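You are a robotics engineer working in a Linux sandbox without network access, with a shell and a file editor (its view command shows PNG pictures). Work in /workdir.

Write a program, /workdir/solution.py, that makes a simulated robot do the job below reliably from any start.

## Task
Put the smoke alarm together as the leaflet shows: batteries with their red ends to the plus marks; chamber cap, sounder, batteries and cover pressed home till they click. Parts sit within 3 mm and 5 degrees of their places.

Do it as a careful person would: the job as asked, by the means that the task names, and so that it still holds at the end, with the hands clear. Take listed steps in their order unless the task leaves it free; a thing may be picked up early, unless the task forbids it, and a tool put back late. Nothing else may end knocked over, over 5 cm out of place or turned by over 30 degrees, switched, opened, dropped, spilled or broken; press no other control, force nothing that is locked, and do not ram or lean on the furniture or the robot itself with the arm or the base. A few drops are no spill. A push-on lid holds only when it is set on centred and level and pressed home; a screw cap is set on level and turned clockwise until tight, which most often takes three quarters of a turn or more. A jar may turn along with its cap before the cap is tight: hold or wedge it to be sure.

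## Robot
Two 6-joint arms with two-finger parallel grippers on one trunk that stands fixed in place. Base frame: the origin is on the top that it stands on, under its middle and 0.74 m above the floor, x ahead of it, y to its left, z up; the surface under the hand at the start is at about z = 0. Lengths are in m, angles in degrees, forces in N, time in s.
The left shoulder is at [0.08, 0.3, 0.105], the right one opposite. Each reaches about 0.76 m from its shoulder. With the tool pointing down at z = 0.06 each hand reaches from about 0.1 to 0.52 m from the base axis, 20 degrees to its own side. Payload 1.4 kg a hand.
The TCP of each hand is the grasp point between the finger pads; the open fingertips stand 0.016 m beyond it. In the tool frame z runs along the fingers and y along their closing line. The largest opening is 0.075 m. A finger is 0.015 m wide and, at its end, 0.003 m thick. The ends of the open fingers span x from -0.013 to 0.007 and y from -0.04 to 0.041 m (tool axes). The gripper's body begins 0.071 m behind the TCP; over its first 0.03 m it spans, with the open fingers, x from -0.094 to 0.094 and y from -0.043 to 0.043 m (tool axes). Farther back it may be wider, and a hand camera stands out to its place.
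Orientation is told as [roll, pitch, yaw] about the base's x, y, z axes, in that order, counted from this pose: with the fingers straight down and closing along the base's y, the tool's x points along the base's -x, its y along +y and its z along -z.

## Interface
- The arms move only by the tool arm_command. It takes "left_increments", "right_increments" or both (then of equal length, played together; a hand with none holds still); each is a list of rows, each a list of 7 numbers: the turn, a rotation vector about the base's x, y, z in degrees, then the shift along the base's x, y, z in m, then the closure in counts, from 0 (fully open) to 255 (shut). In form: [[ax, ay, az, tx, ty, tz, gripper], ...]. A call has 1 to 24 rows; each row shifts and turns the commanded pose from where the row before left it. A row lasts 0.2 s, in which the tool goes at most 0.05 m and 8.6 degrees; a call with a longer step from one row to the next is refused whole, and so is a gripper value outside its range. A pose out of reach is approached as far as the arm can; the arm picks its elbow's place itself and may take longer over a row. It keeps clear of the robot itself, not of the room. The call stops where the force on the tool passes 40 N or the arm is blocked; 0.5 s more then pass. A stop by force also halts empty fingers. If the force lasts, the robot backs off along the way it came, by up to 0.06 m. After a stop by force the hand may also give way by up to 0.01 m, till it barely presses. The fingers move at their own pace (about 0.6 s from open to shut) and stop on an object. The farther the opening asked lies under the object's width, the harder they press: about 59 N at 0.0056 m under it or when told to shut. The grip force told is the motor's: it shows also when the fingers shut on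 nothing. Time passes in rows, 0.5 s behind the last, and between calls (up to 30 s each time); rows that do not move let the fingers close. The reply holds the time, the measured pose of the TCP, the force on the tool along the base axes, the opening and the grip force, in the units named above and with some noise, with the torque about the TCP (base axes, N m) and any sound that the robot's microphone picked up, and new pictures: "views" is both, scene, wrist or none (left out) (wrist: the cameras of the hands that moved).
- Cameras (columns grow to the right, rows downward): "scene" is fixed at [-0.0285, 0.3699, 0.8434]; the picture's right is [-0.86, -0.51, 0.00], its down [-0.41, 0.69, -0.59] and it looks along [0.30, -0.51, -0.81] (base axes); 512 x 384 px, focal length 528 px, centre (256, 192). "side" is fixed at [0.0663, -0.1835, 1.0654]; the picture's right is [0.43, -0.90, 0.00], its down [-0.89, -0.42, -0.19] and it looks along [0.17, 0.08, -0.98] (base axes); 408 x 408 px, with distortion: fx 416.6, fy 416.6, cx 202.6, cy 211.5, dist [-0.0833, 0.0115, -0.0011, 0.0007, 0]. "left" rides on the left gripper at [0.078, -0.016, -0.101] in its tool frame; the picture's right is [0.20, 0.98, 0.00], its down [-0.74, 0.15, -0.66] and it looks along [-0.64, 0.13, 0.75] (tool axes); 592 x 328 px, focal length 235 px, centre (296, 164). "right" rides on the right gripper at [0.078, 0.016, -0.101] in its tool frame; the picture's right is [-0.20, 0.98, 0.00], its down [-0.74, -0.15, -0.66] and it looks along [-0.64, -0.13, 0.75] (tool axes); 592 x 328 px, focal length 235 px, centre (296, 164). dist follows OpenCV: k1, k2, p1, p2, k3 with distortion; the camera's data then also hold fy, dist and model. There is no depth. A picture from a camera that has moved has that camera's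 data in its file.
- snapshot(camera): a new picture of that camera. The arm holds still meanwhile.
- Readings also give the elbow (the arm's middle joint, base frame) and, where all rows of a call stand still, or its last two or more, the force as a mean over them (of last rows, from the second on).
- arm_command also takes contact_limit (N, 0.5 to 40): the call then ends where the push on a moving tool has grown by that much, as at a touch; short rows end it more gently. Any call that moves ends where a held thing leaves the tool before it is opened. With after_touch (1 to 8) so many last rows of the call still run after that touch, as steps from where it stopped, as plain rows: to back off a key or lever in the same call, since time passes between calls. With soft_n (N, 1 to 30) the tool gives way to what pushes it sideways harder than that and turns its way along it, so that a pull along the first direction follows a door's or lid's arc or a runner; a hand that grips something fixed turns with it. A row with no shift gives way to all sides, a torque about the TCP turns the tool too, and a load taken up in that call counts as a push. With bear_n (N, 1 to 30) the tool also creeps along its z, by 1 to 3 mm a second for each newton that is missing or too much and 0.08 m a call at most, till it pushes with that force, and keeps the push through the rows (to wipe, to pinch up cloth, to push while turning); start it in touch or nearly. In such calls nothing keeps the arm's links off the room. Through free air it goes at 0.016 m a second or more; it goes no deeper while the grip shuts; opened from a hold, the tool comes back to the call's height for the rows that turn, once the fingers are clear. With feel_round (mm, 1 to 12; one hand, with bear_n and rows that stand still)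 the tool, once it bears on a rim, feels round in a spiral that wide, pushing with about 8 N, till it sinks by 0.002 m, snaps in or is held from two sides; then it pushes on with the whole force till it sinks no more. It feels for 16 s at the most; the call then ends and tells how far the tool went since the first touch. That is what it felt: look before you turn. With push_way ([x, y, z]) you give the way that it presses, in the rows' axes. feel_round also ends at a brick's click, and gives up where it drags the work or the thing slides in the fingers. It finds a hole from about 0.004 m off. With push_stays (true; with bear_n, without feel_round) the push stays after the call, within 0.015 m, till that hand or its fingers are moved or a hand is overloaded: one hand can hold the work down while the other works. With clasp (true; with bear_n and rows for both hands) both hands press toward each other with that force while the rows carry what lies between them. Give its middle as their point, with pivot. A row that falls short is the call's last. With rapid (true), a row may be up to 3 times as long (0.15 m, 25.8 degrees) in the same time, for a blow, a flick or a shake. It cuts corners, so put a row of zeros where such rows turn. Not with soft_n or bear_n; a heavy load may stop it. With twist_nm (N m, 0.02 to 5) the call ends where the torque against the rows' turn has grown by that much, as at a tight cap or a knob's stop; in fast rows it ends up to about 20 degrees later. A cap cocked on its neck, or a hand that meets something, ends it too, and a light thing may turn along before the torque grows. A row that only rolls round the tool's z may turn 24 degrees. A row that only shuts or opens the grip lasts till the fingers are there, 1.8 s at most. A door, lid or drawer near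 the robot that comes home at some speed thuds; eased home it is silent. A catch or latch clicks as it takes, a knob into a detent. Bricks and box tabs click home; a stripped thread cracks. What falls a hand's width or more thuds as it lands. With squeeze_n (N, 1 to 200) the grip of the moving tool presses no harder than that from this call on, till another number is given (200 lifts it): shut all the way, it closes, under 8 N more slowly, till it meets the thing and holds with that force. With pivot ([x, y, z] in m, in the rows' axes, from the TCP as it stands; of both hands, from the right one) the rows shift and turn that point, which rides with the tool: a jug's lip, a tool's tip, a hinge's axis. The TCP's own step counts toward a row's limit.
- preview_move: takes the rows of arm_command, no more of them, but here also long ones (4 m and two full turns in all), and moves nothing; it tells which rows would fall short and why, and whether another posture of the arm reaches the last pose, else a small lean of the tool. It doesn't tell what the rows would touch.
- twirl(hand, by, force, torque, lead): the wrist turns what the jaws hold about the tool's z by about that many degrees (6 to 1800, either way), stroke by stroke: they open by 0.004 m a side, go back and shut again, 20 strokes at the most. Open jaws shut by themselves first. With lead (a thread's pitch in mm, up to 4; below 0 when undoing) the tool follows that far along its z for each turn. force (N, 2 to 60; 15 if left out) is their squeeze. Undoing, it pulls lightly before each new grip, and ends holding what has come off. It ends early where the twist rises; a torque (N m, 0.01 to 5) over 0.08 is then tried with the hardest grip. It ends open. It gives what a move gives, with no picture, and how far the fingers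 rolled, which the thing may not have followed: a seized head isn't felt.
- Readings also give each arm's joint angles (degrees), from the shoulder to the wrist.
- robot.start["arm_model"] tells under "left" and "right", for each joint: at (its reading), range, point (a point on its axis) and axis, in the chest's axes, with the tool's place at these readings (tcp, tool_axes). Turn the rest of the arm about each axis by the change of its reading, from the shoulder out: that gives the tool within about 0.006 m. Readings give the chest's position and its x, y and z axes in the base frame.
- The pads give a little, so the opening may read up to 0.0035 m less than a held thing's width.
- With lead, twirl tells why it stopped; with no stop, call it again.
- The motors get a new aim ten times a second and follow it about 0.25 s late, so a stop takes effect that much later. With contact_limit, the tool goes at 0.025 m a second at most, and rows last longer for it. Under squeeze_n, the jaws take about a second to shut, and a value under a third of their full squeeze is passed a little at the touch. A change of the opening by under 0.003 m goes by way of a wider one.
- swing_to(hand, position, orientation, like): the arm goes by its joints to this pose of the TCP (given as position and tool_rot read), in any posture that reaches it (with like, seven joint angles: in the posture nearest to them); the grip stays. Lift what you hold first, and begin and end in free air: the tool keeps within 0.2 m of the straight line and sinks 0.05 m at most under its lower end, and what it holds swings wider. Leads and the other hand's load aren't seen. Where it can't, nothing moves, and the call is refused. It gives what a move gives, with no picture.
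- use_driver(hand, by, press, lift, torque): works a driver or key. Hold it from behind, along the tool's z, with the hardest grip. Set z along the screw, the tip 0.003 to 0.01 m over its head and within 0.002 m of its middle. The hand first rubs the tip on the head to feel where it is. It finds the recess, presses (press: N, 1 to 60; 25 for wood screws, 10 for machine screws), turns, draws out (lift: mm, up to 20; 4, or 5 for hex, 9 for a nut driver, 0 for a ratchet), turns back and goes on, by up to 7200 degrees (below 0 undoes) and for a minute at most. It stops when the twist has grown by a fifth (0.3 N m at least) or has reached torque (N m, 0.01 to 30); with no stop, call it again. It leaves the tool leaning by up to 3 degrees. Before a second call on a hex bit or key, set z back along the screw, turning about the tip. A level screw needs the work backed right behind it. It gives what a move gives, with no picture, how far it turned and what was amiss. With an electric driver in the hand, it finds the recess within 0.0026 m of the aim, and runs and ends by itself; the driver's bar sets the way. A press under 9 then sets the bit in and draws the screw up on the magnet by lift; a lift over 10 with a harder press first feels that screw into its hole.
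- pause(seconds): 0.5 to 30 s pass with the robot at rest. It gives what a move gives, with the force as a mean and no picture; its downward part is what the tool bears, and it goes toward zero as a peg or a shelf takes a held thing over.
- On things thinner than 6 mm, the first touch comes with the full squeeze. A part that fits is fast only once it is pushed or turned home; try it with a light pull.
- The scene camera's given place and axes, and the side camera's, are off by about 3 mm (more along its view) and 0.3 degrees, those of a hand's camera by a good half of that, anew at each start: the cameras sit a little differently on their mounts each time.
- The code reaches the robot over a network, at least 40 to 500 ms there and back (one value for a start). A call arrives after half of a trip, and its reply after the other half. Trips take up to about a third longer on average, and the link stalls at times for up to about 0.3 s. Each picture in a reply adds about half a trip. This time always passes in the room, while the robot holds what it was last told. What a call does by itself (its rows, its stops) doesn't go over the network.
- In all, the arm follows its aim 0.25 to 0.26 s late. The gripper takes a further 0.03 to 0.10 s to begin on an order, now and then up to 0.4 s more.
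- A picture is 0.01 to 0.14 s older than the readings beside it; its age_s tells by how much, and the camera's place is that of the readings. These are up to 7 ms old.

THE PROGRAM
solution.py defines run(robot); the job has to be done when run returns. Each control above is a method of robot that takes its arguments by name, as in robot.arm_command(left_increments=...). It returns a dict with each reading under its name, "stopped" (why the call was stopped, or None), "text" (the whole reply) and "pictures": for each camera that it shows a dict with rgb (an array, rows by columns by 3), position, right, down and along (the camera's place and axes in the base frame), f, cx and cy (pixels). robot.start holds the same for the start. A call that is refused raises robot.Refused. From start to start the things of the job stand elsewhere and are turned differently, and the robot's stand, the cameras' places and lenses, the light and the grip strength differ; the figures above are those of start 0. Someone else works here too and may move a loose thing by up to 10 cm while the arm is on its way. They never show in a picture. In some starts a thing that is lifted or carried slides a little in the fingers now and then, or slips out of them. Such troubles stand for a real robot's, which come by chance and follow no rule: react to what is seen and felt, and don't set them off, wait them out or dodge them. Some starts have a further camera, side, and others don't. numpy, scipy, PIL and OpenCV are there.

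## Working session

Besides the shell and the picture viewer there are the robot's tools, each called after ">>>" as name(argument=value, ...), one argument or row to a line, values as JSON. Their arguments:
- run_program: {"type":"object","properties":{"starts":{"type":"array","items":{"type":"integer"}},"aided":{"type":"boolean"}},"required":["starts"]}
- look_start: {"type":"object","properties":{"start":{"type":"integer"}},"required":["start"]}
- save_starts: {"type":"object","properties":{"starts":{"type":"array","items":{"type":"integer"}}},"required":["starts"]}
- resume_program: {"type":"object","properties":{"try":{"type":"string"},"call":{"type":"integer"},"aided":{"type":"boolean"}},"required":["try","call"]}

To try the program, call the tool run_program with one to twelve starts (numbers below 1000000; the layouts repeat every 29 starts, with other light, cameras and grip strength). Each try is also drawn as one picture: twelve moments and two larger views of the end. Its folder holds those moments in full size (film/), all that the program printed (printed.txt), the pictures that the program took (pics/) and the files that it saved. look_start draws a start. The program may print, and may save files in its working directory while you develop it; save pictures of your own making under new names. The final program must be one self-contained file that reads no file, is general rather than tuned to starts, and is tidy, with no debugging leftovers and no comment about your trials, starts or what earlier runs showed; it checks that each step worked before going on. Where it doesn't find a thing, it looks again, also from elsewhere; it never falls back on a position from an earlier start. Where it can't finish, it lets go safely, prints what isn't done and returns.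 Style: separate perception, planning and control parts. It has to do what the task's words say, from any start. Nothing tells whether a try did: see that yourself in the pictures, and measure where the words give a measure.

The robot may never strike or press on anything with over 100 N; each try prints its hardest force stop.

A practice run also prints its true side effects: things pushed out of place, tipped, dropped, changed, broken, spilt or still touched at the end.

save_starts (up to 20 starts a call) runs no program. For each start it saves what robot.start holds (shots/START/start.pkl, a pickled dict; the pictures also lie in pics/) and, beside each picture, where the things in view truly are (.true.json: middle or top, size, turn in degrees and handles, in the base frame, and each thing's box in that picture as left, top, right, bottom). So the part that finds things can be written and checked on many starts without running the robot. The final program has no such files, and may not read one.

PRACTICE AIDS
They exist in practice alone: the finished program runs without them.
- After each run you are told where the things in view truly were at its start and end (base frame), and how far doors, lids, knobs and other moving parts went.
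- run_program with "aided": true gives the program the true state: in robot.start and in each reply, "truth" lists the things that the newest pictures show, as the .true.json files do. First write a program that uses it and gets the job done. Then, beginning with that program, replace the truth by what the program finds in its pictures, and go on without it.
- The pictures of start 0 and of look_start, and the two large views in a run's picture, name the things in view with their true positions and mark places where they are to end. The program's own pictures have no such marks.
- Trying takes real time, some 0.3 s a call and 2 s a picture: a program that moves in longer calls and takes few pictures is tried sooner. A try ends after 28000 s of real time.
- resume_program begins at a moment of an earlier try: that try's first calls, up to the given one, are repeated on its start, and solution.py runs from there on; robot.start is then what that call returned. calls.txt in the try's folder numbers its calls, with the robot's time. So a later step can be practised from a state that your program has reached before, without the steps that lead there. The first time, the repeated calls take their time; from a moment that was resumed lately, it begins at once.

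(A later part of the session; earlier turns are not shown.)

```bash
cd /workdir; cat src/a_geometry.py src/b_things.py
```

```text
"""Assembles the smoke alarm with two arms and their wrist cameras.

Lengths are in mm and angles in degrees. Poses are 4 x 4 matrices.
"""
from functools import cached_property

import cv2
import numpy as np
from scipy.optimize import least_squares
from scipy.spatial import ConvexHull
from scipy.spatial.transform import Rotation

inv = np.linalg.inv
norm = np.linalg.norm
X, Y, Z = 0, 1, 2


class Setback(Exception):
    """A step did not work out."""


class Surprise(Setback):
    """Things turned out to lie otherwise than a plan took them to."""


# =============================================================================
# Geometry
# =============================================================================

def pose(rotation=np.eye(3), position=(0, 0, 0)):
    rotation, position = np.asarray(rotation), np.asarray(position)
    T = np.zeros(np.broadcast_shapes(rotation.shape[:-2], position.shape[:-1]) + (4, 4))
    T[..., :3, :3], T[..., :3, 3], T[..., 3, 3] = rotation, position, 1
    return T


def shift(x=0, y=0, z=0):
    return pose(position=np.stack(np.broadcast_arrays(x, y, z), -1))


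def turn(axis, angle):
    c, s = np.cos(np.radians(angle)), np.sin(np.radians(angle))
    T = np.zeros(np.shape(angle) + (4, 4)) + np.eye(4)
    i, j = (axis + 1) % 3, (axis + 2) % 3
    T[..., i, i], T[..., i, j], T[..., j, i], T[..., j, j] = c, -s, s, c
    return T


def standing(x, y, yaw=0, z=0):
    return shift(x, y, z) @ turn(Z, yaw)


def apply(T, points):
    points = np.asarray(points, float)
    moved = np.atleast_2d(points) @ np.swapaxes(T[..., :3, :3], -1, -2) + T[..., None, :3, 3]
    return moved[..., 0, :] if points.ndim == 1 else moved


def nudged(T, step):
    """T shifted by step[:3] and turned about its own origin by step[3:], in outer axes."""
    step = np.asarray(step, float)
    spin = Rotation.from_rotvec(step[..., 3:], degrees=True).as_matrix()
    return pose(spin @ T[..., :3, :3], T[..., :3, 3] + step[..., :3])


def gap(A, B):
    """The step that nudges A into B."""
    spin = Rotation.from_matrix(B[..., :3, :3] @ np.swapaxes(A[..., :3, :3], -1, -2))
    return np.concatenate([B[..., :3, 3] - A[..., :3, 3], spin.as_rotvec(degrees=True)], -1)


def distance(A, B):
    return norm((A - B)[:3, 3])


def heading(vector):
    return np.degrees(np.arctan2(vector[..., 1], vector[..., 0]))


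def wrapped(angle):
    return (angle + 180) % 360 - 180


class Solid:
    """A convex body with a colour."""

    def __init__(self, corners, colour=None, planes=None):
        self.corners, self.colour = np.asarray(corners, float), colour
        if planes is None:
            planes = np.unique(ConvexHull(self.corners).equations.round(5), axis=0)
        self.planes = planes

    def at(self, T):
        return Solid(apply(T, self.corners), self.colour, self.planes @ inv(T))

    def clearance(self, points):
        """How far the points lie outside; never more than the true distance."""
        return (points @ self.planes[:, :3].T + self.planes[:, 3]).max(-1)

    def entry(self, eye, points, margin=0.0):
        """The share of the way from the eye to each point at which the body begins, or inf."""
        start = self.planes[:, :3] @ eye + self.planes[:, 3] - margin
        slope = (points - eye) @ self.planes[:, :3].T + 1e-9
        crossing = -start / slope
        enter = np.where(slope < 0, crossing, 0).max(-1)
        leave = np.where(slope > 0, crossing, np.inf).min(-1)
        return np.where(enter < leave, np.maximum(enter, 0), np.inf)


def block(xs, ys, zs, colour=None):
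    return Solid([(x, y, z) for x in xs for y in ys for z in zs], colour)


def ring_points(radius, z, count, x=0.0, y=0.0):
    a = (np.arange(count) + 0.5) * 2 * np.pi / count
    return np.c_[x + radius * np.cos(a), y + radius * np.sin(a), np.full(count, z)]


def drum(radius, zs, colour=None, x=0.0, y=0.0):
    return Solid(np.vstack([ring_points(radius, z, 24, x, y) for z in zs]), colour)


def placed(solids, T):
    return [solid.at(T) for solid in solids]


def hidden(eye, points, solids, margin):
    covered = np.zeros(len(points), bool)
    for solid in solids:
        covered |= solid.entry(eye, points, margin) < 1
    return covered


# =============================================================================
# The robot
# =============================================================================

SIDES = {"left": -1, "right": 1}
DOWN = turn(Y, 180)
UPPER_ARM, FOREARM, WRIST_DROP = 264.0, (245.0, 0.0, 60.0), 74.0
TCP_OFFSET = (44.0, 0.0, 166.2)
JOINT_LOW = np.array([-148, -88, 2, -88, 2, -118.0])
JOINT_HIGH = np.array([173, 118, 175, 88, 178, 118.0])
OPENING = 75.0
FINGERTIP = 16.0


def shoulder(side):
    return np.array([60.0, -300.0 * side, 105.0])


def link_poses(side, joints):
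    """Poses of the upper arm, forearm, wrist, wrist centre and tool."""
    q = np.moveaxis(np.asarray(joints, float), -1, 0)
    upper = shift(*shoulder(side)) @ turn(Z, side * q[0]) @ shift(20) @ turn(Y, q[1])
    fore = upper @ shift(z=UPPER_ARM) @ turn(Y, q[2] - 90)
    wrist = fore @ shift(*FOREARM) @ turn(Y, q[3] - 90)
    centre = wrist @ shift(z=-WRIST_DROP) @ turn(X, -side * (q[4] - 90))
    tool = centre @ turn(Z, -side * q[5]) @ DOWN @ shift(*TCP_OFFSET)
    return upper, fore, wrist, centre, tool


def forward(side, joints):
    return link_poses(side, joints)[-1]


def inverse(side, tool):
    """Joint angles for tool poses, elbow up; the elbow's is nan where they are too far."""
    centre = apply(tool, -np.array(TCP_OFFSET)) - shoulder(side)
    swing = heading(centre)
    R = turn(Z, -swing) @ tool @ DOWN
    pitch = np.arctan2(R[..., 0, 2], R[..., 2, 2])
    roll = np.degrees(np.arcsin(np.clip(-R[..., 1, 2], -1, 1)))
    spin = np.degrees(np.arctan2(R[..., 1, 0], R[..., 1, 1]))
    out = np.hypot(centre[..., 0], centre[..., 1]) - 20 + WRIST_DROP * np.sin(pitch)
    up = centre[..., 2] + WRIST_DROP * np.cos(pitch)
    fore = norm(FOREARM)
    cosine = (out ** 2 + up ** 2 - UPPER_ARM ** 2 - fore ** 2) / (2 * UPPER_ARM * fore)
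    bend = np.arccos(np.where(np.abs(cosine) < 0.999, cosine, np.nan))
    lift = np.degrees(np.arctan2(out, up)
                      - np.arctan2(fore * np.sin(bend), UPPER_ARM + fore * np.cos(bend)))
    elbow = np.degrees(bend + np.arctan2(FOREARM[2], FOREARM[0]))
    return np.stack([side * swing, lift, elbow, np.degrees(pitch) + 180 - lift - elbow,
                     90 - side * roll, -side * spin], -1)


def joint_room(joints):
    """The least angle that is left to a joint's limit or to the stretched elbow."""
    room = np.minimum(joints - JOINT_LOW - (0, 0, 28, 0, 0, 0), JOINT_HIGH - joints)
    return np.nan_to_num(room.min(-1), nan=-99.0)


def jacobian(side, joints):
    """Step of the tool for one degree of each joint, in columns."""
    return gap(forward(side, joints), forward(side, joints + 0.01 * np.eye(6))).T / 0.01


def nominal_mount(side):
    """The wrist camera's pose in the tool frame."""
    mount = shift(77.8, 15.7, -101.0) @ turn(Z, 101.7) @ turn(X, -41.07)
    return np.diag([1, side, 1, 1]) @ mount @ np.diag([side, 1, 1, 1])


# A finger's corners: x, z and the thickness outward from its pad.
FINGER = np.array([(x, y, z) for x, z, thick in (
    (7, 16, 2), (0, 16, 2), (8.5, -9, 5), (-21, -7, 5), (8.5, -57, 24), (-46, -36, 12), (8.5, -66, 25), (-50, -66, 25))
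    for y in (0, thick)])
FINGERS = {k: [Solid(corners * (1, k, 1)) for corners in (FINGER[:8], FINGER[4:])] for k in (-1, 1)}
PALM = block((-94, 14), (-62, 62), (-100, -59))


def hand_solids(opening):
    return [PALM] + [solid.at(shift(y=k * opening / 2)) for k in FINGERS for solid in FINGERS[k]]


def arm_balls(side, opening):
    """Balls (x, y, z, radius) that cover each link of link_poses, in its own frame."""
    fingers = [(x, k * (opening / 2 + y), z, radius) for k in (-1, 1) for x, y, z, radius in (
        (5, 1.5, 14, 2), (1, 1.5, 14, 2), (5, 2, 6, 3), (-5, 2, 6, 3), (4, 2, -3, 4), (-12, 2, -3, 4), (3, 4, -16, 6),
        (-10, 4, -16, 6), (-22, 4, -16, 6), (0, 7, -32, 10), (-28, 6, -32, 10), (-4, 12, -56, 15), (-40, 12, -56, 15))]
    palm = [(x, y, -85, 26) for x in (-8, -70) for y in (-40, 0, 40)]
    camera = [(82, 16 * side, -112, 30), (40, 8 * side, -110, 25)]
    return [np.array(balls, float) for balls in (
        [(0, 0, z, 48) for z in (0, 66, 132, 198, 264)],
        [(0, 0, 0, 45), (60, 0, 55, 42), (120, 0, 60, 38), (180, 0, 60, 38), (245, 0, 60, 45)],
        [(30, 0, -25, 40), (75, 0, -70, 40), (30, 0, -74, 38)],
        [(0, 0, 0, 40), (0, 0, -45, 38)],
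        fingers + palm + camera)]


def body_balls(side, joints, opening, load=np.zeros((0, 4))):
    """Centres, radii and link numbers of the balls that cover an arm and its load."""
    groups = arm_balls(side, opening)
    groups[-1] = np.vstack([groups[-1], load])
    centres = [apply(T, balls[:, :3]) for T, balls in zip(link_poses(side, joints), groups)]
    links = np.repeat(np.arange(len(groups)), [len(balls) for balls in groups])
    return np.concatenate(centres, -2), np.vstack(groups)[:, 3], links


def axis_distance(points, start, end):
    way = np.subtract(end, start)
    share = np.clip(((points - start) * way).sum(-1) / (way * way).sum(-1), 0, 1)
    return norm(points - start - share[..., None] * way, axis=-1)


def guard_room(joints, opening):
    """How far a posture is from being refused as too near the robot's own body; the same for both arms.

    The robot keeps balls round its hand out of capsules round its mast, foot and upper arm.
    """
    upper, _, wrist, _, tool = link_poses(1, joints)
    half = opening / 2
    pairs = ((-1, half + 1.5, -4, 18), (-44, half - 12.5, -67, 48), (-3, half + 12.5, -60, 24), (-99, 53, -67, 5))
    balls = np.vstack([pairs, np.multiply(pairs, (1, -1, 1, 1)), (88, 21, -114, 19), (-63, 7, -87, 41)])
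    centres = np.concatenate([apply(tool, balls[:, :3]), apply(wrist, [(81, 16, -76)])], -2)
    capsules = (((-5, 0, 0), (-5, 0, 39), 46), ((15, 0, 60), (-226, 0, 600), 19),
                ((60, -372, 45), (60, -228, 45), 33), ((60, -300, 101), (60, -300, 103), 56),
                (apply(upper, [(-2, 0, 28)]), apply(upper, [(-50, 0, 264)]), 43))
    gaps = np.min([axis_distance(centres, start, end) - radius for start, end, radius in capsules], 0)
    return (gaps - np.r_[balls[:, 3], 20]).min(-1)


def arm_solids(side, joints, opening):
    """Convex bodies round the links of an arm, to tell what it hides."""
    centres, radii, links = body_balls(side, joints, opening)
    spokes = np.array([(x, y, z) for x in (-1, 0, 1) for y in (-1, 0, 1) for z in (-1, 0, 1) if x or y or z])
    shells = centres[:, None] + radii[:, None, None] * spokes / norm(spokes, axis=1)[:, None]
    groups = [links == 0, links == 1, (links == 2) | (links == 3), (links == 4) & (radii > 20)]
    return ([Solid(shells[group].reshape(-1, 3)) for group in groups]
            + placed(hand_solids(opening), forward(side, joints)))
from a_geometry import *  # BUILD-DROP


# =============================================================================
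# What the things look like
# =============================================================================
# An outline is an array with one row for each sample of an edge: its point, the
# edge's direction, a direction across it, and weights on red, green and blue that
# grow that way (all zero where any change of colour will do).

ANY, LIGHTER, GREENER, REDDER, BLUER, WOODIER, BROWNER = (
    (0, 0, 0), (0, 1, 0), (-0.7, 1, -0.3), (1, -1, 0), (0, 0, 1), (0.7, 0.3, -1), (0.7, 0, -1))


def samples(points, along, across, change):
    return np.hstack(np.broadcast_arrays(points, along, across, change)).astype(float)


def line(start, end, across, count, change=ANY, spare=0.12):
    start, way = np.array(start, float), np.subtract(end, start)
    points = start + way * np.linspace(spare, 1 - spare, count)[:, None]
    return samples(points, way / norm(way), across, change)


def rectangle(x, y, half_x, half_y, z, count, change=ANY, spare=0.12):
    """Its colour change is the one met going outward."""
    corners = [(x + a * half_x, y + b * half_y, z) for a, b in ((1, -1), (1, 1), (-1, 1), (-1, -1))]
    ways = ((1, 0, 0), (0, 1, 0), (-1, 0, 0), (0, -1, 0))
    return np.vstack([line(corners[k], corners[(k + 1) % 4], ways[k], count, change, spare)
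                      for k in range(4)])


def circle(radius, z, count, change=ANY, x=0.0, y=0.0):
    """Its colour change is the one met going outward."""
    out = ring_points(1, 0, count)
    return samples(out * radius + (x, y, z), np.cross((0, 0, 1), out), out, change)


def facing(outline, eye):
    return ((eye - outline[:, :3]) * outline[:, 6:9]).sum(1) > 0


def near(outline, eye):
    return outline[facing(outline, eye)]


def far(outline, eye):
    return outline[~facing(outline, eye)]


def flanks(radius, zs, eye, count, change=ANY, x=0.0, y=0.0):
    """The two lines along which an upright cylinder stands out from what lies behind it."""
    way = eye - (x, y, 0)
    spread = np.degrees(np.arccos(min(1, radius / norm(way[:2]))))
    outs = [turn(Z, heading(way) + k * spread)[:3, X] for k in (-1, 1)]
    return np.vstack([line(*[out * radius + (x, y, z) for z in zs], out, count, change) for out in outs])


def silhouette(radius, zs, eye, count, change=ANY, x=0.0, y=0.0):
    return np.vstack([near(circle(radius, zs[0], count, change, x, y), eye),
                      far(circle(radius, zs[1], count, change, x, y), eye),
                      flanks(radius, zs, eye, int((zs[1] - zs[0]) / 3), change, x, y)])


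def moved(outline, T):
    R = T[:3, :3].T
    return np.hstack([apply(T, outline[:, :3]), outline[:, 3:6] @ R, outline[:, 6:9] @ R, outline[:, 9:]])


def less(change):
    return -np.array(change)


class Thing:
    """A rigid thing: its coloured solids and its outline as seen from an eye in its own frame."""

    def __init__(self, name, solids, outline=None, round=False):
        self.name, self.solids, self.outline, self.round = name, solids, outline, round
        self.corners = np.vstack([np.zeros(3)] + [solid.corners for solid in solids])
        self.height, self.radius = self.corners[:, Z].max(), norm(self.corners[:, :2], axis=1).max()


def fingers_outline(eye):
    edges = []
    for k in (-1, 1):
        for start, end, across, count in (
                ((8.5, 1.4, 11.1), (8.5, 4.9, -8), (0, k, 0), 12), ((8.5, 5, -12), (8.4, 21, -50), (0, k, 0), 12),
                ((8.5, 0.6, 11.1), (8.5, 2.4, 11.1), (0, 0, 1), 4), ((-4.6, -1, 10), (-20.1, -0.7, -7), (-1, 0, 0), 8),
                ((-21.9, -0.4, -9), (-45.8, 1.2, -36), (-1, 0, 0), 8)):
            edges.append(line(*(np.array([start, end]) + (0, OPENING / 2, 0)) * (1, k, 1), across, count))
    return np.vstack(edges)


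OPEN_FINGERS = Thing("fingers", [], fingers_outline)

# The base: origin on the table under the middle of the white dish, plus marks toward -y.
BOARD_HALF, BOARD_TOP, FLANGE, FLOOR, RIM, BAY_X = (87.2, 109.1), 18.3, 22.3, 27.7, 30.8, 44.0
PINS = ((-15, -12), (15, 46))
BOLTS = [(x, y) for x in (-73, 73) for y in (-94.9, 94.9)]


def base_outline(eye):
    rim = circle(66.8, RIM, 90, less(BLUER))
    steepness = ((rim[:, :3] - eye) * rim[:, 6:9]).sum(1) / (eye[Z] - RIM)
    edges = [far(rectangle(0, 0, *BOARD_HALF, BOARD_TOP, 36, less(WOODIER), 0.04), eye),
             near(rectangle(0, 0, *BOARD_HALF, 0.4, 16, less(WOODIER), 0.04), eye), rim[steepness > 0.45],
             far(circle(71.4, FLANGE, 90, WOODIER), eye), near(circle(71.4, BOARD_TOP, 90, WOODIER), eye)]
    edges += [far(circle(5.1, 23.3, 6, WOODIER, x, y), eye) for x, y in BOLTS] * 3
    for x in (-BAY_X, BAY_X):
        strip = np.vstack([rectangle(x, -10, 5.8, 6, FLOOR, 5, LIGHTER), rectangle(x, 5, 5.8, 9, FLOOR, 7, LIGHTER)])
        plus = rectangle(np.copysign(38.27, x), -36.45, 5.3, 5.3, FLOOR, 5, LIGHTER)
        edges += [strip[strip[:, 6] != 0], plus, line((x - 6, -3.1, FLOOR), (x + 6, -3.1, FLOOR), (0, -1, 0), 5, REDDER)]
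    return np.vstack(edges)


BASE = Thing("base", [block((-87.2, 87.2), (-109.1, 109.1), (0, BOARD_TOP), "wood"),
                      drum(69, (BOARD_TOP, FLOOR - 0.2), "white")]
             + [block((x - 10, x + 10), (y - 3, y + 3), (FLOOR, 40)) for x in (-BAY_X, BAY_X) for y in (-17.6, 17.6)]
             + [block((x - 6, x + 6), (y - 2, y + 2), (FLOOR, 45)) for x in (-BAY_X, BAY_X) for y in (-26.5, 26.5)]
             + [block((x - 6, x + 6), (-15, 15), (FLOOR - 1, FLOOR)) for x in (-BAY_X, BAY_X)]
             + [drum(2.4, (FLOOR, 40), x=x, y=y) for x, y in PINS], base_outline)


def tool_down(yaw, pitch=0):
    """The tool's orientation; a positive pitch swings the fingers away from the camera."""
    return turn(Z, yaw) @ turn(Y, -np.asarray(pitch)) @ DOWN


class Grip:
    """A way to hold a part: where the fingertips go, how wide it is there, and how the tool stands.

    A rough grip serves only to move the part to another place on the table. Fingers that come
    askew swing the part round as they close.
    """

    def __init__(self, tips, width, yaw, pitch, rough, skew):
        self.tips, self.width, self.rough = np.array(tips, float), width, rough
        self.T = shift(*tips) @ tool_down(yaw + skew, pitch) @ shift(-3, 0, -FINGERTIP)
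        self.swing = shift(*tips) @ turn(Z, skew) @ shift(*-self.tips)
        self.cost = 0.3 * (abs(pitch) + abs(skew)) + 2 * rough


def grips(tips, width, yaws=(0,), rough=False, skews=(0,)):
    return [Grip(tips, width, yaw, pitch, rough or abs(pitch) > 20, skew)
            for yaw in yaws for skew in skews for pitch in range(-30, 31, 10)]


class Part(Thing):
    """A part of the alarm, with its origin under its middle, and how it is handled.

    lead_in: how far over its seat it first meets something; catch: how far over its seat
    it may come to rest when it has found its way in.
    """

    def __init__(self, name, solids, outline, grips, lead_in, catch, clicks=False, round=True):
        super().__init__(name, solids, outline, round)
        self.grips, self.lead_in, self.catch, self.clicks = grips, lead_in, catch, clicks
        self.spins = turn(Z, np.arange(0, 360, 15 if round else 360))
        self.on_any_ground = Thing(name, solids, lambda eye: outline(eye) * np.repeat((1, 0), (9, 3)))


CHAMBER_Y, POST_Y = -32.0, 32.0
CHIPS = ((-16, 14.45, 3.5), (-15, 1.45, 4.5), (14, 8.45, 5.5), (15, -4.55, 2.5))


def circuit_outline(eye):
    return np.vstack([far(rectangle(0, 0, 21, 53, 2, 22, less(GREENER), 0.05), eye),
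                      near(rectangle(0, 0, 21, 53, 1.5, 22, less(GREENER), 0.05), eye),
                      *[circle(3.05, 2, 10, GREENER, x, y) for x, y in PINS],
                      circle(12.3, 26, 36, LIGHTER, y=CHAMBER_Y), far(circle(15.5, 24, 30, y=CHAMBER_Y), eye),
                      near(circle(18.7, 2, 30, GREENER, y=CHAMBER_Y), eye),
                      far(rectangle(0, 0, 7.05, 7.05, 6.2, 4, GREENER), eye),
                      far(circle(4.9, 6.8, 16, less(REDDER), y=POST_Y), eye)]
                     + [rectangle(x, y, 2, half, 3.1, 2, GREENER, 0.3) for x, y, half in CHIPS])


CIRCUIT = Part("circuit board",
               [block((-21, 21), (-53, 53), (0, 2), "green"), drum(15.5, (2, 24), "dark", y=CHAMBER_Y),
                drum(13.5, (24, 26), "dark", y=CHAMBER_Y), drum(18.7, (2, 7), "dark", y=CHAMBER_Y),
                block((-7, 7), (-7, 7), (2, 6.2)), drum(3.5, (6, 17)), drum(4.9, (2, 7), y=POST_Y)],
               circuit_outline,
               grips((0, CHAMBER_Y, 12), 31, np.r_[45:136:15, -135:-44:15])
               + grips((0, CHAMBER_Y, 18), 31, np.r_[-30:31:15, 150:211:15], rough=True),
               lead_in=9, catch=4, round=False)


def screen_outline(eye):
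    return np.vstack([near(circle(18.95, 0, 50, BROWNER), eye), far(circle(18.9, 9.4, 50, BROWNER), eye),
                      circle(16, 9.7, 50, less(BROWNER))])


SCREEN = Part("insect screen", [drum(18.9, (0, 9), "dark"), drum(18.9, (9, 9.5), "glint"), drum(15.5, (9, 9.6))],
              screen_outline, grips((0, 0, 2), 38), lead_in=19, catch=6)

CAP = Part("chamber cap", [drum(18.8, (0, 10.7), "dark"), drum(17.5, (10, 12), "dark")],
           lambda eye: silhouette(18.9, (0, 10.75), eye, 60, (1.4, 0.6, -2)), grips((0, 0, 3.5), 38), lead_in=10, catch=5, clicks=True)

SOUNDER = Part("sounder", [drum(15, (0, 15), "cream"), drum(14, (15, 16), "cream"), drum(3.9, (15, 16.1))],
               lambda eye: np.vstack([silhouette(15.05, (0, 14.95), eye, 50), circle(3.87, 16.15, 20, BLUER)]),
               grips((0, 0, 4), 30), lead_in=6, catch=3.5, clicks=True)

PLUNGER = Part("plunger", [drum(8, (0, 41), "red"), drum(6.3, (41, 43), "red")],
               lambda eye: silhouette(8, (0, 41), eye, 30, less(REDDER)), grips((0, 0, 22), 16), lead_in=11, catch=5)

# A battery lies along its y, with the red end toward -y.
CELL_AXES = shift(z=7.3) @ turn(X, 90)


def battery_outline(eye):
    eye = apply(inv(CELL_AXES), eye)
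    ends = [(11.8, (1, 0, -1), near), (23.75, less(REDDER), near), (-23.75, (-1, 0, 1), near if eye[Z] > -24 else far)]
    edges = [flanks(7.3, (-23, 11), eye, 14, less(BLUER)), flanks(7.3, (12, 23), eye, 4, less(REDDER))]
    for z, change, seen in ends + [(23.75, (1, 0, -1), far)] * int(eye[Z] > 24):
        edges.append(seen(circle(7.3, z, 24, change), eye))
        edges[-1][:, 6:9] = (0, 0, 1)
    return moved(np.vstack(edges), CELL_AXES)


BATTERY = Part("battery", placed([drum(7.3, (-23.75, 11.8), "blue"), drum(7.3, (11.8, 23.75), "red")], CELL_AXES),
               battery_outline,
               grips((0, 0, 2.5), 14.5, (-90, 90)) + grips((0, -1, 3), 50, (0, 180), rough=True)
               + [grip for y in (-13, 13) for grip in grips((0, y, 2.5), 14.5, (-90, 90), True, (0, -24, 24))],
               lead_in=15, catch=9, clicks=True, round=False)


def cover_outline(eye):
    top = circle(71, 37.8, 100, less(BLUER))
    return np.vstack([top if norm(eye[:2]) < 90 else far(top, eye),
                      far(circle(26.9, 52.2, 50, less(LIGHTER)), eye), near(circle(9.05, 54, 24, LIGHTER), eye)])


COVER = Part("cover", [drum(71, (0, 30)), drum(71, (30, 37.8), "white"), drum(69, (37, 40), "white"),
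                       drum(26.9, (40, 52), "white"), drum(25, (52, 53.9), "white"), drum(9, (53, 54))],
             cover_outline, grips((0, 0, 42), 54), lead_in=12, catch=6.5, clicks=True)

# The steps of the leaflet: each part, and its seat on the base or on the circuit board.
STEPS = ((CIRCUIT, BASE, (0, 0, 30.7)), (SCREEN, CIRCUIT, (0, CHAMBER_Y, 7)), (CAP, CIRCUIT, (0, CHAMBER_Y, 16.5)),
         (SOUNDER, CIRCUIT, (0, POST_Y, 2)), (PLUNGER, CIRCUIT, (0, 0, 6.2)),
         (BATTERY, BASE, (BAY_X, 1, 29.8)), (BATTERY, BASE, (-BAY_X, 1, 29.8)), (COVER, BASE, (0, 0, FLANGE)))

# The leaflet leans on an easel that faces its -x. The sheet's own x runs up its slope.
SHEET = shift(-96.4, 0, 5.4) @ turn(Y, -60)


def leaflet_outline(eye):
    return moved(np.vstack([line((0, -210.4, 0), (0, 210.4, 0), (1, 0, 0), 40, LIGHTER, 0.02)]
                           + [line((0, y, 0), (297, y, 0), (0, -y / 210, 0), 24, LIGHTER, 0.02) for y in (-210.4, 210.4)]), SHEET)


LEAFLET = Thing("leaflet", [Solid([(x, y, z) for y in (-210, 210) for x, z in ((-96, 0), (-96, 5), (54, 265), (97, 0))])],
                leaflet_outline)

# Fields on the sheet: from and to along x, from and to along y, and whether they are light or dark.
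PRINT = ((2, 9, -205, 205, 1), (12, 85, 162, 205, 1), (12, 75, -52, 40, 1), (12, 85, -205, -150, 1), (275, 292, -205, -15, 1),
         (14, 76, -141, -60, -1), (18, 72, 60, 140, -1), (200, 248, 110, 185, -1), (186, 228, -198, -4, -1),
         (98, 138, 4, 196, -1), (-8, -30, -205, -70, -1), (-8, -30, -70, 70, -1), (-8, -30, 70, 205, -1))

BATTERY_REST = Thing("battery rest", [block((-34, 34), (-35, 35), (0, 6), "dark"), block((-25, 25), (-28, 28), (6, 11), "dark")])

# The loose things in the order in which they are looked for: their main colour, the size
# and the height of its patch, and the least rating that counts as a find.
HALLMARKS = {COVER: ("white", 65, 38, 0.42), BATTERY: ("blue", 12, 10, 0.36), CIRCUIT: ("green", 30, 2, 0.36),
             BATTERY_REST: ("dark", 38, 6, 0.48), SOUNDER: ("cream", 15, 11, 0.38), PLUNGER: ("red", 12, 25, 0.5),
             SCREEN: ("glint", 26, 9, 0.475), CAP: ("dark", 19, 9, 0.44)}

# The surroundings in the frame of the base, and the robot's fixed parts in its own.
ANY_EASEL = Solid([(x, y, z) for y in (-370, 370) for x, z in ((105, 0), (220, 267), (425, 267), (425, 0))])
WALLS = [block((425, 900), (-2000, 2000), (0, 2000)), block((-2000, 2000), (610, 900), (0, 2000))]
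ROBOT_FEET = [drum(60, (0, 70)), Solid(np.vstack([ring_points(42, 60, 8), ring_points(52, 600, 8, x=-220)]))] + [
    solid for y in (-300, 300) for solid in (drum(44, (0, 110), x=60, y=y), block((24, 96), (y - 100, y + 100), (0, 2)))]
```

```bash
cd /workdir; cat src/c_perception.py
```

```text
from b_things import *  # BUILD-DROP


# =============================================================================
# Perception
# =============================================================================

# Colours as log red/green, log blue/green and log brightness, taken relative to the
# table's: the middle and the spread of each.
COLOURS = {
    "table": ((0, 0, -0.1), (0.04, 0.04, 0.35)),
    "wood": ((0.11, -0.3, 0.15), (0.06, 0.12, 0.35)),
    "white": ((-0.16, 0.08, 0.72), (0.05, 0.05, 0.25)),
    "cream": ((-0.08, -0.14, 0.45), (0.045, 0.08, 0.4)),
    "dark": ((-0.16, 0.1, -0.65), (0.055, 0.055, 0.5)),
    "green": ((-0.7, -0.28, -0.1), (0.25, 0.15, 0.4)),
    "blue": ((-0.5, 0.6, 0), (0.22, 0.2, 0.45)),
    "red": ((0.85, 0.02, -0.3), (0.35, 0.17, 0.55)),
}
TABLE_TINT = np.array([0.2, -0.14, 4.5])
PALETTE = list(COLOURS) + ["glint"]


class View:
    """A picture, the pose of its camera, and the solids known to stand in its way."""

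    def __init__(self, picture, T=None, blockers=()):
        self.picture, self.rgb = picture, np.asarray(picture["rgb"], np.float32)
        self.focal = np.array([picture["f"], picture.get("fy", picture["f"])])
        self.centre = np.array([picture["cx"], picture["cy"]]) - 0.5
        self.distortion = picture.get("dist")
        if T is None:
            axes = np.c_[picture["right"], picture["down"], picture["along"]]
            T = pose(Rotation.from_matrix(axes).as_matrix(), 1000 * np.array(picture["position"]))
        self.T, self.blockers = T, list(blockers)

    @property
    def eye(self):
        return self.T[:3, 3]

    def project(self, points):
        local = apply(inv(self.T), points)
        flat = np.where(local[..., 2:] > 10, local[..., :2] / np.maximum(local[..., 2:], 10), 5.0)
        if self.distortion is not None:
            k1, k2, p1, p2, k3 = self.distortion
            x, y, r2 = flat[..., :1], flat[..., 1:], np.minimum((flat ** 2).sum(-1, keepdims=True), 2)
            flat = (flat * (1 + r2 * (k1 + r2 * (k2 + r2 * k3)) + 2 * (p1 * y + p2 * x)) + r2 * (p2, p1))
        return flat * self.focal + self.centre

    def rays(self, pixels):
        flat = (np.asarray(pixels, float) - self.centre) / self.focal
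        if self.distortion is not None:
            flat = cv2.undistortPoints(flat[:, None], np.eye(3), np.array(self.distortion, float))[:, 0]
        return np.c_[flat, np.ones(len(flat))] @ self.T[:3, :3].T

    def behind(self, solids):
        """The same view with more in its way."""
        return View(self.picture, self.T, self.blockers + list(solids))

    def seen_from(self, T):
        """The same view, with the camera and what is in its way moved to where it truly was."""
        return View(self.picture, T, placed(self.blockers, T @ inv(self.T)))

    def doubt(self, point):
        """How far off a place on the table may be when it is told from this view."""
        return 2 + 0.008 * norm(self.eye - point) ** 2 / self.eye[Z]

    def inside(self, pixels, border=0):
        return ((pixels >= border) & (pixels < np.array(self.rgb.shape[1::-1]) - 1 - border)).all(-1)

    def pick(self, image, points):
        """The values of an image of this view at the points; zero outside it."""
        pixels = self.project(points)
        column, row = np.moveaxis(np.clip(pixels + 0.5, 0, np.array(image.shape[1::-1]) - 1).astype(int), -1, 0)
        return image[row, column] * self.inside(pixels)[..., None]

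    def sees(self, points, margin=1.5):
        return self.inside(self.project(points), 3) & ~hidden(self.eye, points, self.blockers, margin)

    def tints(self):
        r, g, b = np.log(self.rgb + 6).transpose(2, 0, 1)
        return np.dstack([r - g, b - g, (r + g + b) / 3])

    @cached_property
    def table_tint(self):
        """The commonest brownish tint in the picture."""
        tints = self.tints()[::3, ::3].reshape(-1, 3)
        mode = TABLE_TINT
        for spread in [(0.12, 0.12, 0.3)] * 2 + [(0.06, 0.06, 0.3)] * 5:
            weights = np.exp(-(((tints - mode) / spread) ** 2 + ((tints - TABLE_TINT) / (0.2, 0.2, 0.6)) ** 2).sum(1))
            mode = (weights @ tints + TABLE_TINT) / (weights.sum() + 1)
        return mode

    @cached_property
    def balanced(self):
        """The picture without its camera's colour cast."""
        red, blue, _ = np.clip(TABLE_TINT - self.table_tint, -0.15, 0.15)
        return self.rgb * np.exp([red, 0, blue], dtype=np.float32)

    @cached_property
    def colours(self):
        """For each pixel, the chance of each colour of the palette; a glint is a thin light line."""
        tints = self.tints() - self.table_tint.astype(np.float32)
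        odds = np.dstack([(1 + (((tints - middle) / spread) ** 2).sum(-1) / 4) ** -4
                          for middle, spread in np.array(list(COLOURS.values()), np.float32)])
        chances = odds / (odds.sum(-1, keepdims=True) + 1e-3)
        ridges = cv2.morphologyEx(cv2.GaussianBlur(tints[..., 2] + tints[..., 1], None, 0.6), cv2.MORPH_TOPHAT, np.ones((13, 13)))
        return np.dstack([chances, np.clip(ridges / 0.3 - 0.3, 0, 1) * (1 - chances[..., 0])])

    @cached_property
    def open(self):
        """1 for each pixel that no blocker covers, else 0."""
        return self.uncovered(self.blockers)

    def uncovered(self, solids):
        mask = np.ones(self.rgb.shape[:2], np.uint8)
        for solid in solids:
            corners = apply(inv(self.T), solid.corners)
            ahead, behind = corners[corners[:, Z] > 20], corners[corners[:, Z] <= 20, None]
            cuts = behind + (ahead - behind) * (20 - behind[..., Z:]) / (ahead - behind)[..., Z:]
            if len(ahead):
                pixels = self.project(apply(self.T, np.vstack([ahead, *cuts])))
                cv2.fillConvexPoly(mask, cv2.convexHull(pixels.round().astype(np.int32)), 0)
        return mask.astype(np.float32)


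def scattered(low, high, count):
    """Points spread evenly over a rectangle."""
    return low + np.subtract(high, low) * (np.arange(1, count + 1)[:, None] * (0.7549, 0.5698) % 1)


def patches(view, thing, T, count):
    """Points of the thing that show a known colour and points just outside its silhouette.

    Returns them in the thing's frame with a weight for each colour of the palette; the
    weighted chances of those colours add up to 1 where the thing shows perfectly.
    """
    back = inv(T)
    eye = apply(back, view.eye)
    pixel = norm(eye) / view.focal[0]
    rim = pixel + max(0.16 * thing.radius, 5.0, 3 * pixel)
    pixels = view.project(apply(T, thing.corners))
    rays = view.rays(scattered(pixels.min(0) - 1.2 * rim / pixel, pixels.max(0) + 1.2 * rim / pixel, count))
    ends = eye + 4 * norm(eye) * rays @ back[:3, :3].T
    depths, blur, fringe = (np.array([solid.entry(eye, ends, margin) for solid in thing.solids]) for margin in (0, pixel, rim))
    depth, shown = depths.min(0), np.array([str(solid.colour) for solid in thing.solids])[depths.argmin(0)]
    hit = np.isfinite(depth)
    around = np.isfinite(fringe.min(0)) & ~np.isfinite(blur.min(0))
    level = (thing.corners.mean(0) - eye) @ (ends - eye).T / ((ends - eye) ** 2).sum(1)
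    points = eye + (ends - eye) * np.where(hit, depth, level)[:, None]
    weights = np.zeros((len(points), len(PALETTE)), np.float32)
    for colour in set(shown[hit]) & set(PALETTE):
        mine = hit & (shown == colour)
        weights[mine, PALETTE.index(colour)] = mine.sum() ** -0.5
    weights /= max(weights.sum(), 1e-6)
    weights[around] = -weights.sum(0) / max(around.sum(), 1)
    used = weights.any(1)
    return points[used], weights[used]


class Matcher:
    """Rates how well the colours of a view agree with a thing near a given pose.

    With a lone weight, that much of the rating asks for bare table all round the thing.
    """

    def __init__(self, view, thing, T, lone=0.0, count=520):
        self.view = view
        self.points, weights = patches(view, thing, T, count)
        self.shares = np.c_[np.maximum(weights, 0).sum(1), np.maximum(-weights, 0).sum(1)]
        weights[:, 0] += lone * self.shares[:, 1]
        used = np.flatnonzero(weights.any(0))
        self.weights, self.lone = weights[:, used], lone
        self.image = np.dstack([view.colours[..., used] * view.open[..., None], view.open])

    def rating(self, poses):
        """The rating of each pose, and the share of the thing that is in sight there."""
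        values = self.view.pick(self.image, apply(poses, self.points))
        agreement = np.einsum("...pc,pc->...p", values[..., :-1], self.weights) @ (self.shares > 0)
        seen = values[..., -1] @ self.shares
        return (agreement / np.maximum(seen, 0.2)).sum(-1) - self.lone, seen.min(-1)


def search(rate, T, spread, rounds=8, count=240, seed=0):
    """The best rated pose about T, by drawing ever closer round the best draws."""
    random = np.random.default_rng(seed)
    middle, scatter = np.zeros(6), np.diag(np.square(spread, dtype=float))
    for turn_number in range(rounds):
        steps = random.multivariate_normal(middle, scatter, count * (4 if turn_number == 0 else 1))
        merit = rate(nudged(T, steps)) - 0.004 * ((steps / np.maximum(spread, 1e-6)) ** 2).sum(1)
        best = steps[np.argsort(-merit)[:count // 10]]
        middle, scatter = best.mean(0), 0.25 * scatter + np.cov(best.T)
    T = nudged(T, middle)
    return T, float(rate(T))


def find_edges(view, outline, reach):
    """For samples of edges in the view's frame: the normals and the pixels where the edges are."""
    pixels = view.project(outline[:, :3])
    along = view.project(outline[:, :3] + 0.1 * outline[:, 3:6]) - pixels
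    along /= norm(along, axis=1, keepdims=True) + 1e-9
    normals = along[:, ::-1] * (-1, 1)
    across = view.project(outline[:, :3] + 0.1 * outline[:, 6:9]) - pixels
    normals *= np.where((across * normals).sum(1) < 0, -1, 1)[:, None]
    half = max(3, int(reach))
    offsets = np.arange(-4 * reach - half - 1, 4 * reach + half + 1.01) / 4
    profile = 0
    for aside in (-1, 0, 1):
        grid = ((pixels + aside * along)[:, None] + offsets[:, None] * normals[:, None]).astype(np.float32)
        profile = profile + cv2.remap(view.balanced, grid, None, cv2.INTER_CUBIC, borderMode=cv2.BORDER_REPLICATE) / 3
    rise, offsets, change = profile[:, 2 * half:] - profile[:, :-2 * half], offsets[half:-half], outline[:, 9:]
    strength = np.where(change.any(1)[:, None], np.einsum("nsc,nc->ns", rise, change), norm(rise, axis=2) / 1.7)
    peak = (strength * np.exp(-0.5 * (offsets / reach) ** 2))[:, 1:-1].argmax(1) + 1
    before, top, after = (strength[np.arange(len(peak)), peak + k] for k in (-1, 0, 1))
    offset = offsets[peak] + 0.25 * np.clip((before - after) / (2 * (before - 2 * top + after) - 1e-6), -1, 1)
    found = (top > 4) & (np.abs(offset) < reach - 0.3)
    return found, normals, pixels + offset[:, None] * normals


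def visible_outline(view, thing, T):
    eye = apply(inv(T), view.eye)
    outline = thing.outline(eye)
    return outline[~hidden(eye, outline[:, :3], thing.solids, -0.6) & view.sees(apply(T, outline[:, :3]))]


def fit(views, thing, guess, spread, reaches=(6, 4, 2.5, 2), start=None, axes=np.eye(3)):
    """The pose that lays the thing's outline on the edges in the views, and the share that it meets.

    The spread tells how far the pose may lie from the guess, along and about the axes.
    """
    T, share = guess if start is None else start, 0.0
    stiffness = np.kron(np.eye(2), axes) / np.square(spread) @ np.kron(np.eye(2), axes.T)
    probes = np.vstack([np.zeros(6), 0.01 * np.eye(6)])
    for reach in reaches:
        matches, total = [], 0
        for view in views:
            outline = visible_outline(view, thing, T)
            if len(outline):
                found, normals, pixels = find_edges(view, moved(outline, T), reach)
                matches.append((view, outline[found, :3], normals[found], pixels[found]))
                total += len(outline)
        if total < 12:
            return T, 0.0
        for _ in range(5):
            misses = np.hstack([((view.project(apply(nudged(T, probes), points)) - pixels) * normals).sum(-1)
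                                for view, points, normals, pixels in matches])
            slopes = (misses[1:] - misses[0]) / 0.01
            weighted = slopes / (1 + (5 * misses[0] / reach) ** 2) / (0.3 * reach) ** 2
            T = nudged(T, -np.linalg.solve(weighted @ slopes.T + stiffness,
                                           weighted @ misses[0] + stiffness @ gap(guess, T)))
        share = (np.abs(misses[0]) < 0.7).sum() / total
    return T, share


def sight(view, thing, T, doubt):
    """The camera's pose as told by a fixed thing at T in its picture, or None."""
    spread = np.array([1, 1, 1, 0.4, 0.4, 0.4]) * doubt
    seen, share = fit([view], thing, T, spread, (8, 5, 3, 2, 2))
    for seed in range(3):
        if share < 0.75:
            start, _ = search(joint_rating([view], thing, T), T, doubt * np.array([1, 1, 0.6, 0.15, 0.15, 0.2]), seed=seed)
            seen, share = max((seen, share), fit([view], thing, T, spread, (14, 10, 7, 5, 3, 2, 2), start),
                              key=lambda result: result[1])
    return T @ inv(seen) @ view.T if share > 0.65 else None


def joint_rating(views, thing, T):
    """A rating of poses near T over all views, each counting as far as it shows the thing."""
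    matchers = [Matcher(view, thing, T) for view in views]

    def rate(poses):
        ratings, shares = np.moveaxis([matcher.rating(poses) for matcher in matchers], 1, 0)
        return (ratings * shares).sum(0) / np.maximum(shares.sum(0), 0.7)

    return rate


def print_rating(views):
    """A rating of poses of the leaflet: how well its light and dark fields go with the brightness seen."""
    points = np.vstack([scattered((x0, y0), (x1, y1), 24) for x0, x1, y0, y1, _ in PRINT])
    points = np.maximum(apply(SHEET, np.c_[points, np.zeros(len(points))]), (-999, -999, 0))
    shades = np.repeat([field[-1] for field in PRINT], 24)
    maps = [np.dstack([np.clip(view.tints()[..., 2] - view.table_tint[2], -0.1, 1), view.open]) for view in views]

    def rate(poses):
        total, in_sight = 0, 0
        for view, levels in zip(views, maps):
            light, seen = np.moveaxis(view.pick(levels, apply(poses, points)), -1, 0)
            count = seen.sum(-1, keepdims=True) + 1e-6
            a, b = (seen * (each - (seen * each).sum(-1, keepdims=True) / count) for each in (light, shades))
            total += (a * b).sum(-1) / np.sqrt(((a * a).sum(-1) + 0.5) * ((b * b).sum(-1) + 20)) * seen.mean(-1)
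            in_sight += seen.mean(-1)
        return total / np.maximum(in_sight, 0.5)

    return rate


def sweep(rate, frame, xs, ys, yaws):
    """The best rated pose among those standing on a grid in the frame."""
    x, y, yaw = (axis.ravel() for axis in np.meshgrid(xs, ys, yaws))
    poses = frame @ standing(x, y, yaw)
    return poses[np.argmax(np.concatenate([rate(batch) for batch in np.array_split(poses, len(poses) // 1000 + 1)]))]


def find_base(views):
    T = sweep(joint_rating(views, BASE, standing(320, 0)), np.eye(4),
              np.arange(120, 521, 20), np.arange(-440, 441, 20), np.arange(-75, 91, 15))
    T, rating = search(joint_rating(views, BASE, T), T, (15, 15, 0, 0, 0, 6), 6, 100)
    return fit(views, BASE, T, (8, 8, 0.01, 0.01, 0.01, 3), (5, 3, 2))[0] if rating > 0.35 else None


def find_leaflet(views, base):
    rate = print_rating(views)
    T = sweep(rate, base, np.arange(200, 361, 10), np.arange(-240, 241, 12), np.arange(-24, 25, 4))
    T, rating = search(rate, T, (10, 10, 0, 0, 0, 4), 6, 100)
    return fit(views, LEAFLET, T, (4, 4, 0.01, 0.01, 0.01, 2), (4, 3, 2))[0] if rating > 0.6 else None


def aligned(view, base):
    """A fixed camera's view, shifted so that it shows the base where that is taken to be."""
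    T, share = fit([view], BASE, base, (8, 8, 0.01, 0.01, 0.01, 0.3), (5, 3, 2))
    return View(view.picture, shift(*(base - T)[:3, 3]) @ view.T, view.blockers) if share > 0.5 else view


def blobs(view, thing, base, count):
    """Places where the view shows a patch of the thing's main colour and size amid bare table."""
    colour, size, height, _ = HALLMARKS[thing]
    x, y = np.mgrid[-380:421:4, -600:601:4]
    places = apply(base, np.dstack([x, y, np.full(x.shape, height)]))
    levels = view.pick(np.dstack([view.colours[..., PALETTE.index(colour)], 1 - view.colours[..., 0]]) * view.open[..., None], places)
    inner, outer = (cv2.GaussianBlur(levels, None, width * size) for width in (0.15, 0.45))
    response = (inner[..., 0] - outer[..., 0]) * (1 - outer[..., 1]) ** 2
    peaks = (response == cv2.dilate(response, np.ones((size // 2 + 3,) * 2))) & (response > 0.02)
    return places[peaks][np.argsort(-response[peaks])[:count], :2]


def examine(view, thing, place):
    """The best pose of a thing that stands near the place, and its rating."""
    size, trials = HALLMARKS[thing][1], []
    steps = np.linspace(-0.8, 0.8, 9 if thing.round else 7) * size
    for yaw in [0] if thing.round else range(0, 360, 60):
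        rate = lone_rating(view, thing, standing(*place, yaw), 200)
        T = sweep(rate, standing(*place, yaw), steps, steps, [0] if thing.round else (-20, 0, 20))
        trials.append((rate(T), T))
    T = max(trials, key=lambda trial: trial[0])[1]
    return search(lone_rating(view, thing, T), T, (0.2 * size, 0.2 * size, 0, 0, 0, 10 * (not thing.round)), 4, 40)


def lone_rating(view, thing, T, count=520):
    """A rating of poses near T for a thing that lies by itself on the table."""
    matcher = Matcher(view, thing, T, 0.6, count)

    def rate(poses):
        rating, seen = matcher.rating(poses)
        return rating - np.maximum(0.7 - seen, 0)

    return rate


def find_things(view, base, wanted):
    """Those of the wanted things that a view shows, each with its pose and rating.

    What has been found is masked in the view for the things that follow.
    """
    found = []
    for thing in filter(wanted.count, HALLMARKS):
        trials = [examine(view, thing, place) for place in blobs(view, thing, base, 10 if thing is SCREEN else 4)]
        for T, rating in sorted(trials, key=lambda trial: -trial[1]):
            kept = [U for other, U, _ in found if other is thing]
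            if rating > HALLMARKS[thing][3] and len(kept) < wanted.count(thing) and all(distance(T, U) > 28 for U in kept):
                found.append((thing, T, rating))
                view.open = view.open * cv2.erode(view.uncovered(placed(thing.solids, T)), np.ones((3, 3)))
    return found


def best_fit(fits):
    return max(fits, key=lambda result: result[1])


def refit(view, thing, calm, spread, axes):
    """A fit that may stray by the spread from a calm one, if that is clearly better; else the calm one."""
    T, share = calm
    if share > 0.88:
        return calm
    steps = np.random.default_rng(0).normal(size=(10, 6)) * spread @ np.kron(np.eye(2), axes.T)
    loose = best_fit(fit([view], thing, T, spread, (8, 5, 3, 2, 2), nudged(T, 0.7 * step), axes) for step in steps)
    return loose if loose[1] > max(share + 0.12, 0.7) else calm


def locate(view, part, T, doubt):
    """The pose of a part that stands near T, and the share of its outline that the view bears out."""
    start, depths, spin = T, (0,), 0.01 if part.round else doubt
    if doubt > 2:
        start, _ = search(joint_rating([view], part, T), T, (doubt, doubt, 0.3 * doubt, 0, 0, 0.5 * spin))
        depths = (0, -5, 5, -10, 10)
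    spread = (doubt + 2, doubt + 2, min(doubt, 6) + 1, 0.5, 0.5, spin)
    ray = (start[:3, 3] - view.eye) / norm(start[:3, 3] - view.eye)
    calm = best_fit(fit([view], part, T, spread, (5, 3, 2, 2), shift(*ray * depth) @ start) for depth in depths)
    return refit(view, part, calm, (3, 3, 3, 7, 0.3, 2), T[:3, :3]) if part is BATTERY else calm


def locate_held(view, part, T):
    """The same for a part in the fingers, with the view and the poses in the tool's frame."""
    spin = 0.01 if part.round else 1.5
    looks = part.on_any_ground if part in (SCREEN, CAP) else part
    return refit(view, looks, fit([view], looks, T, (1.5, 1.5, 0.5, 0.3, 1, spin)), (4, 1, 4, 0.3, 7, spin), np.eye(3))


def locate_seated(view, part, seat):
    """The same for a part that has been let go at its seat."""
    return fit([view], part.on_any_ground if part in (SCREEN, CAP) else part, seat, (2, 2, 2, 1, 1, 1))
```

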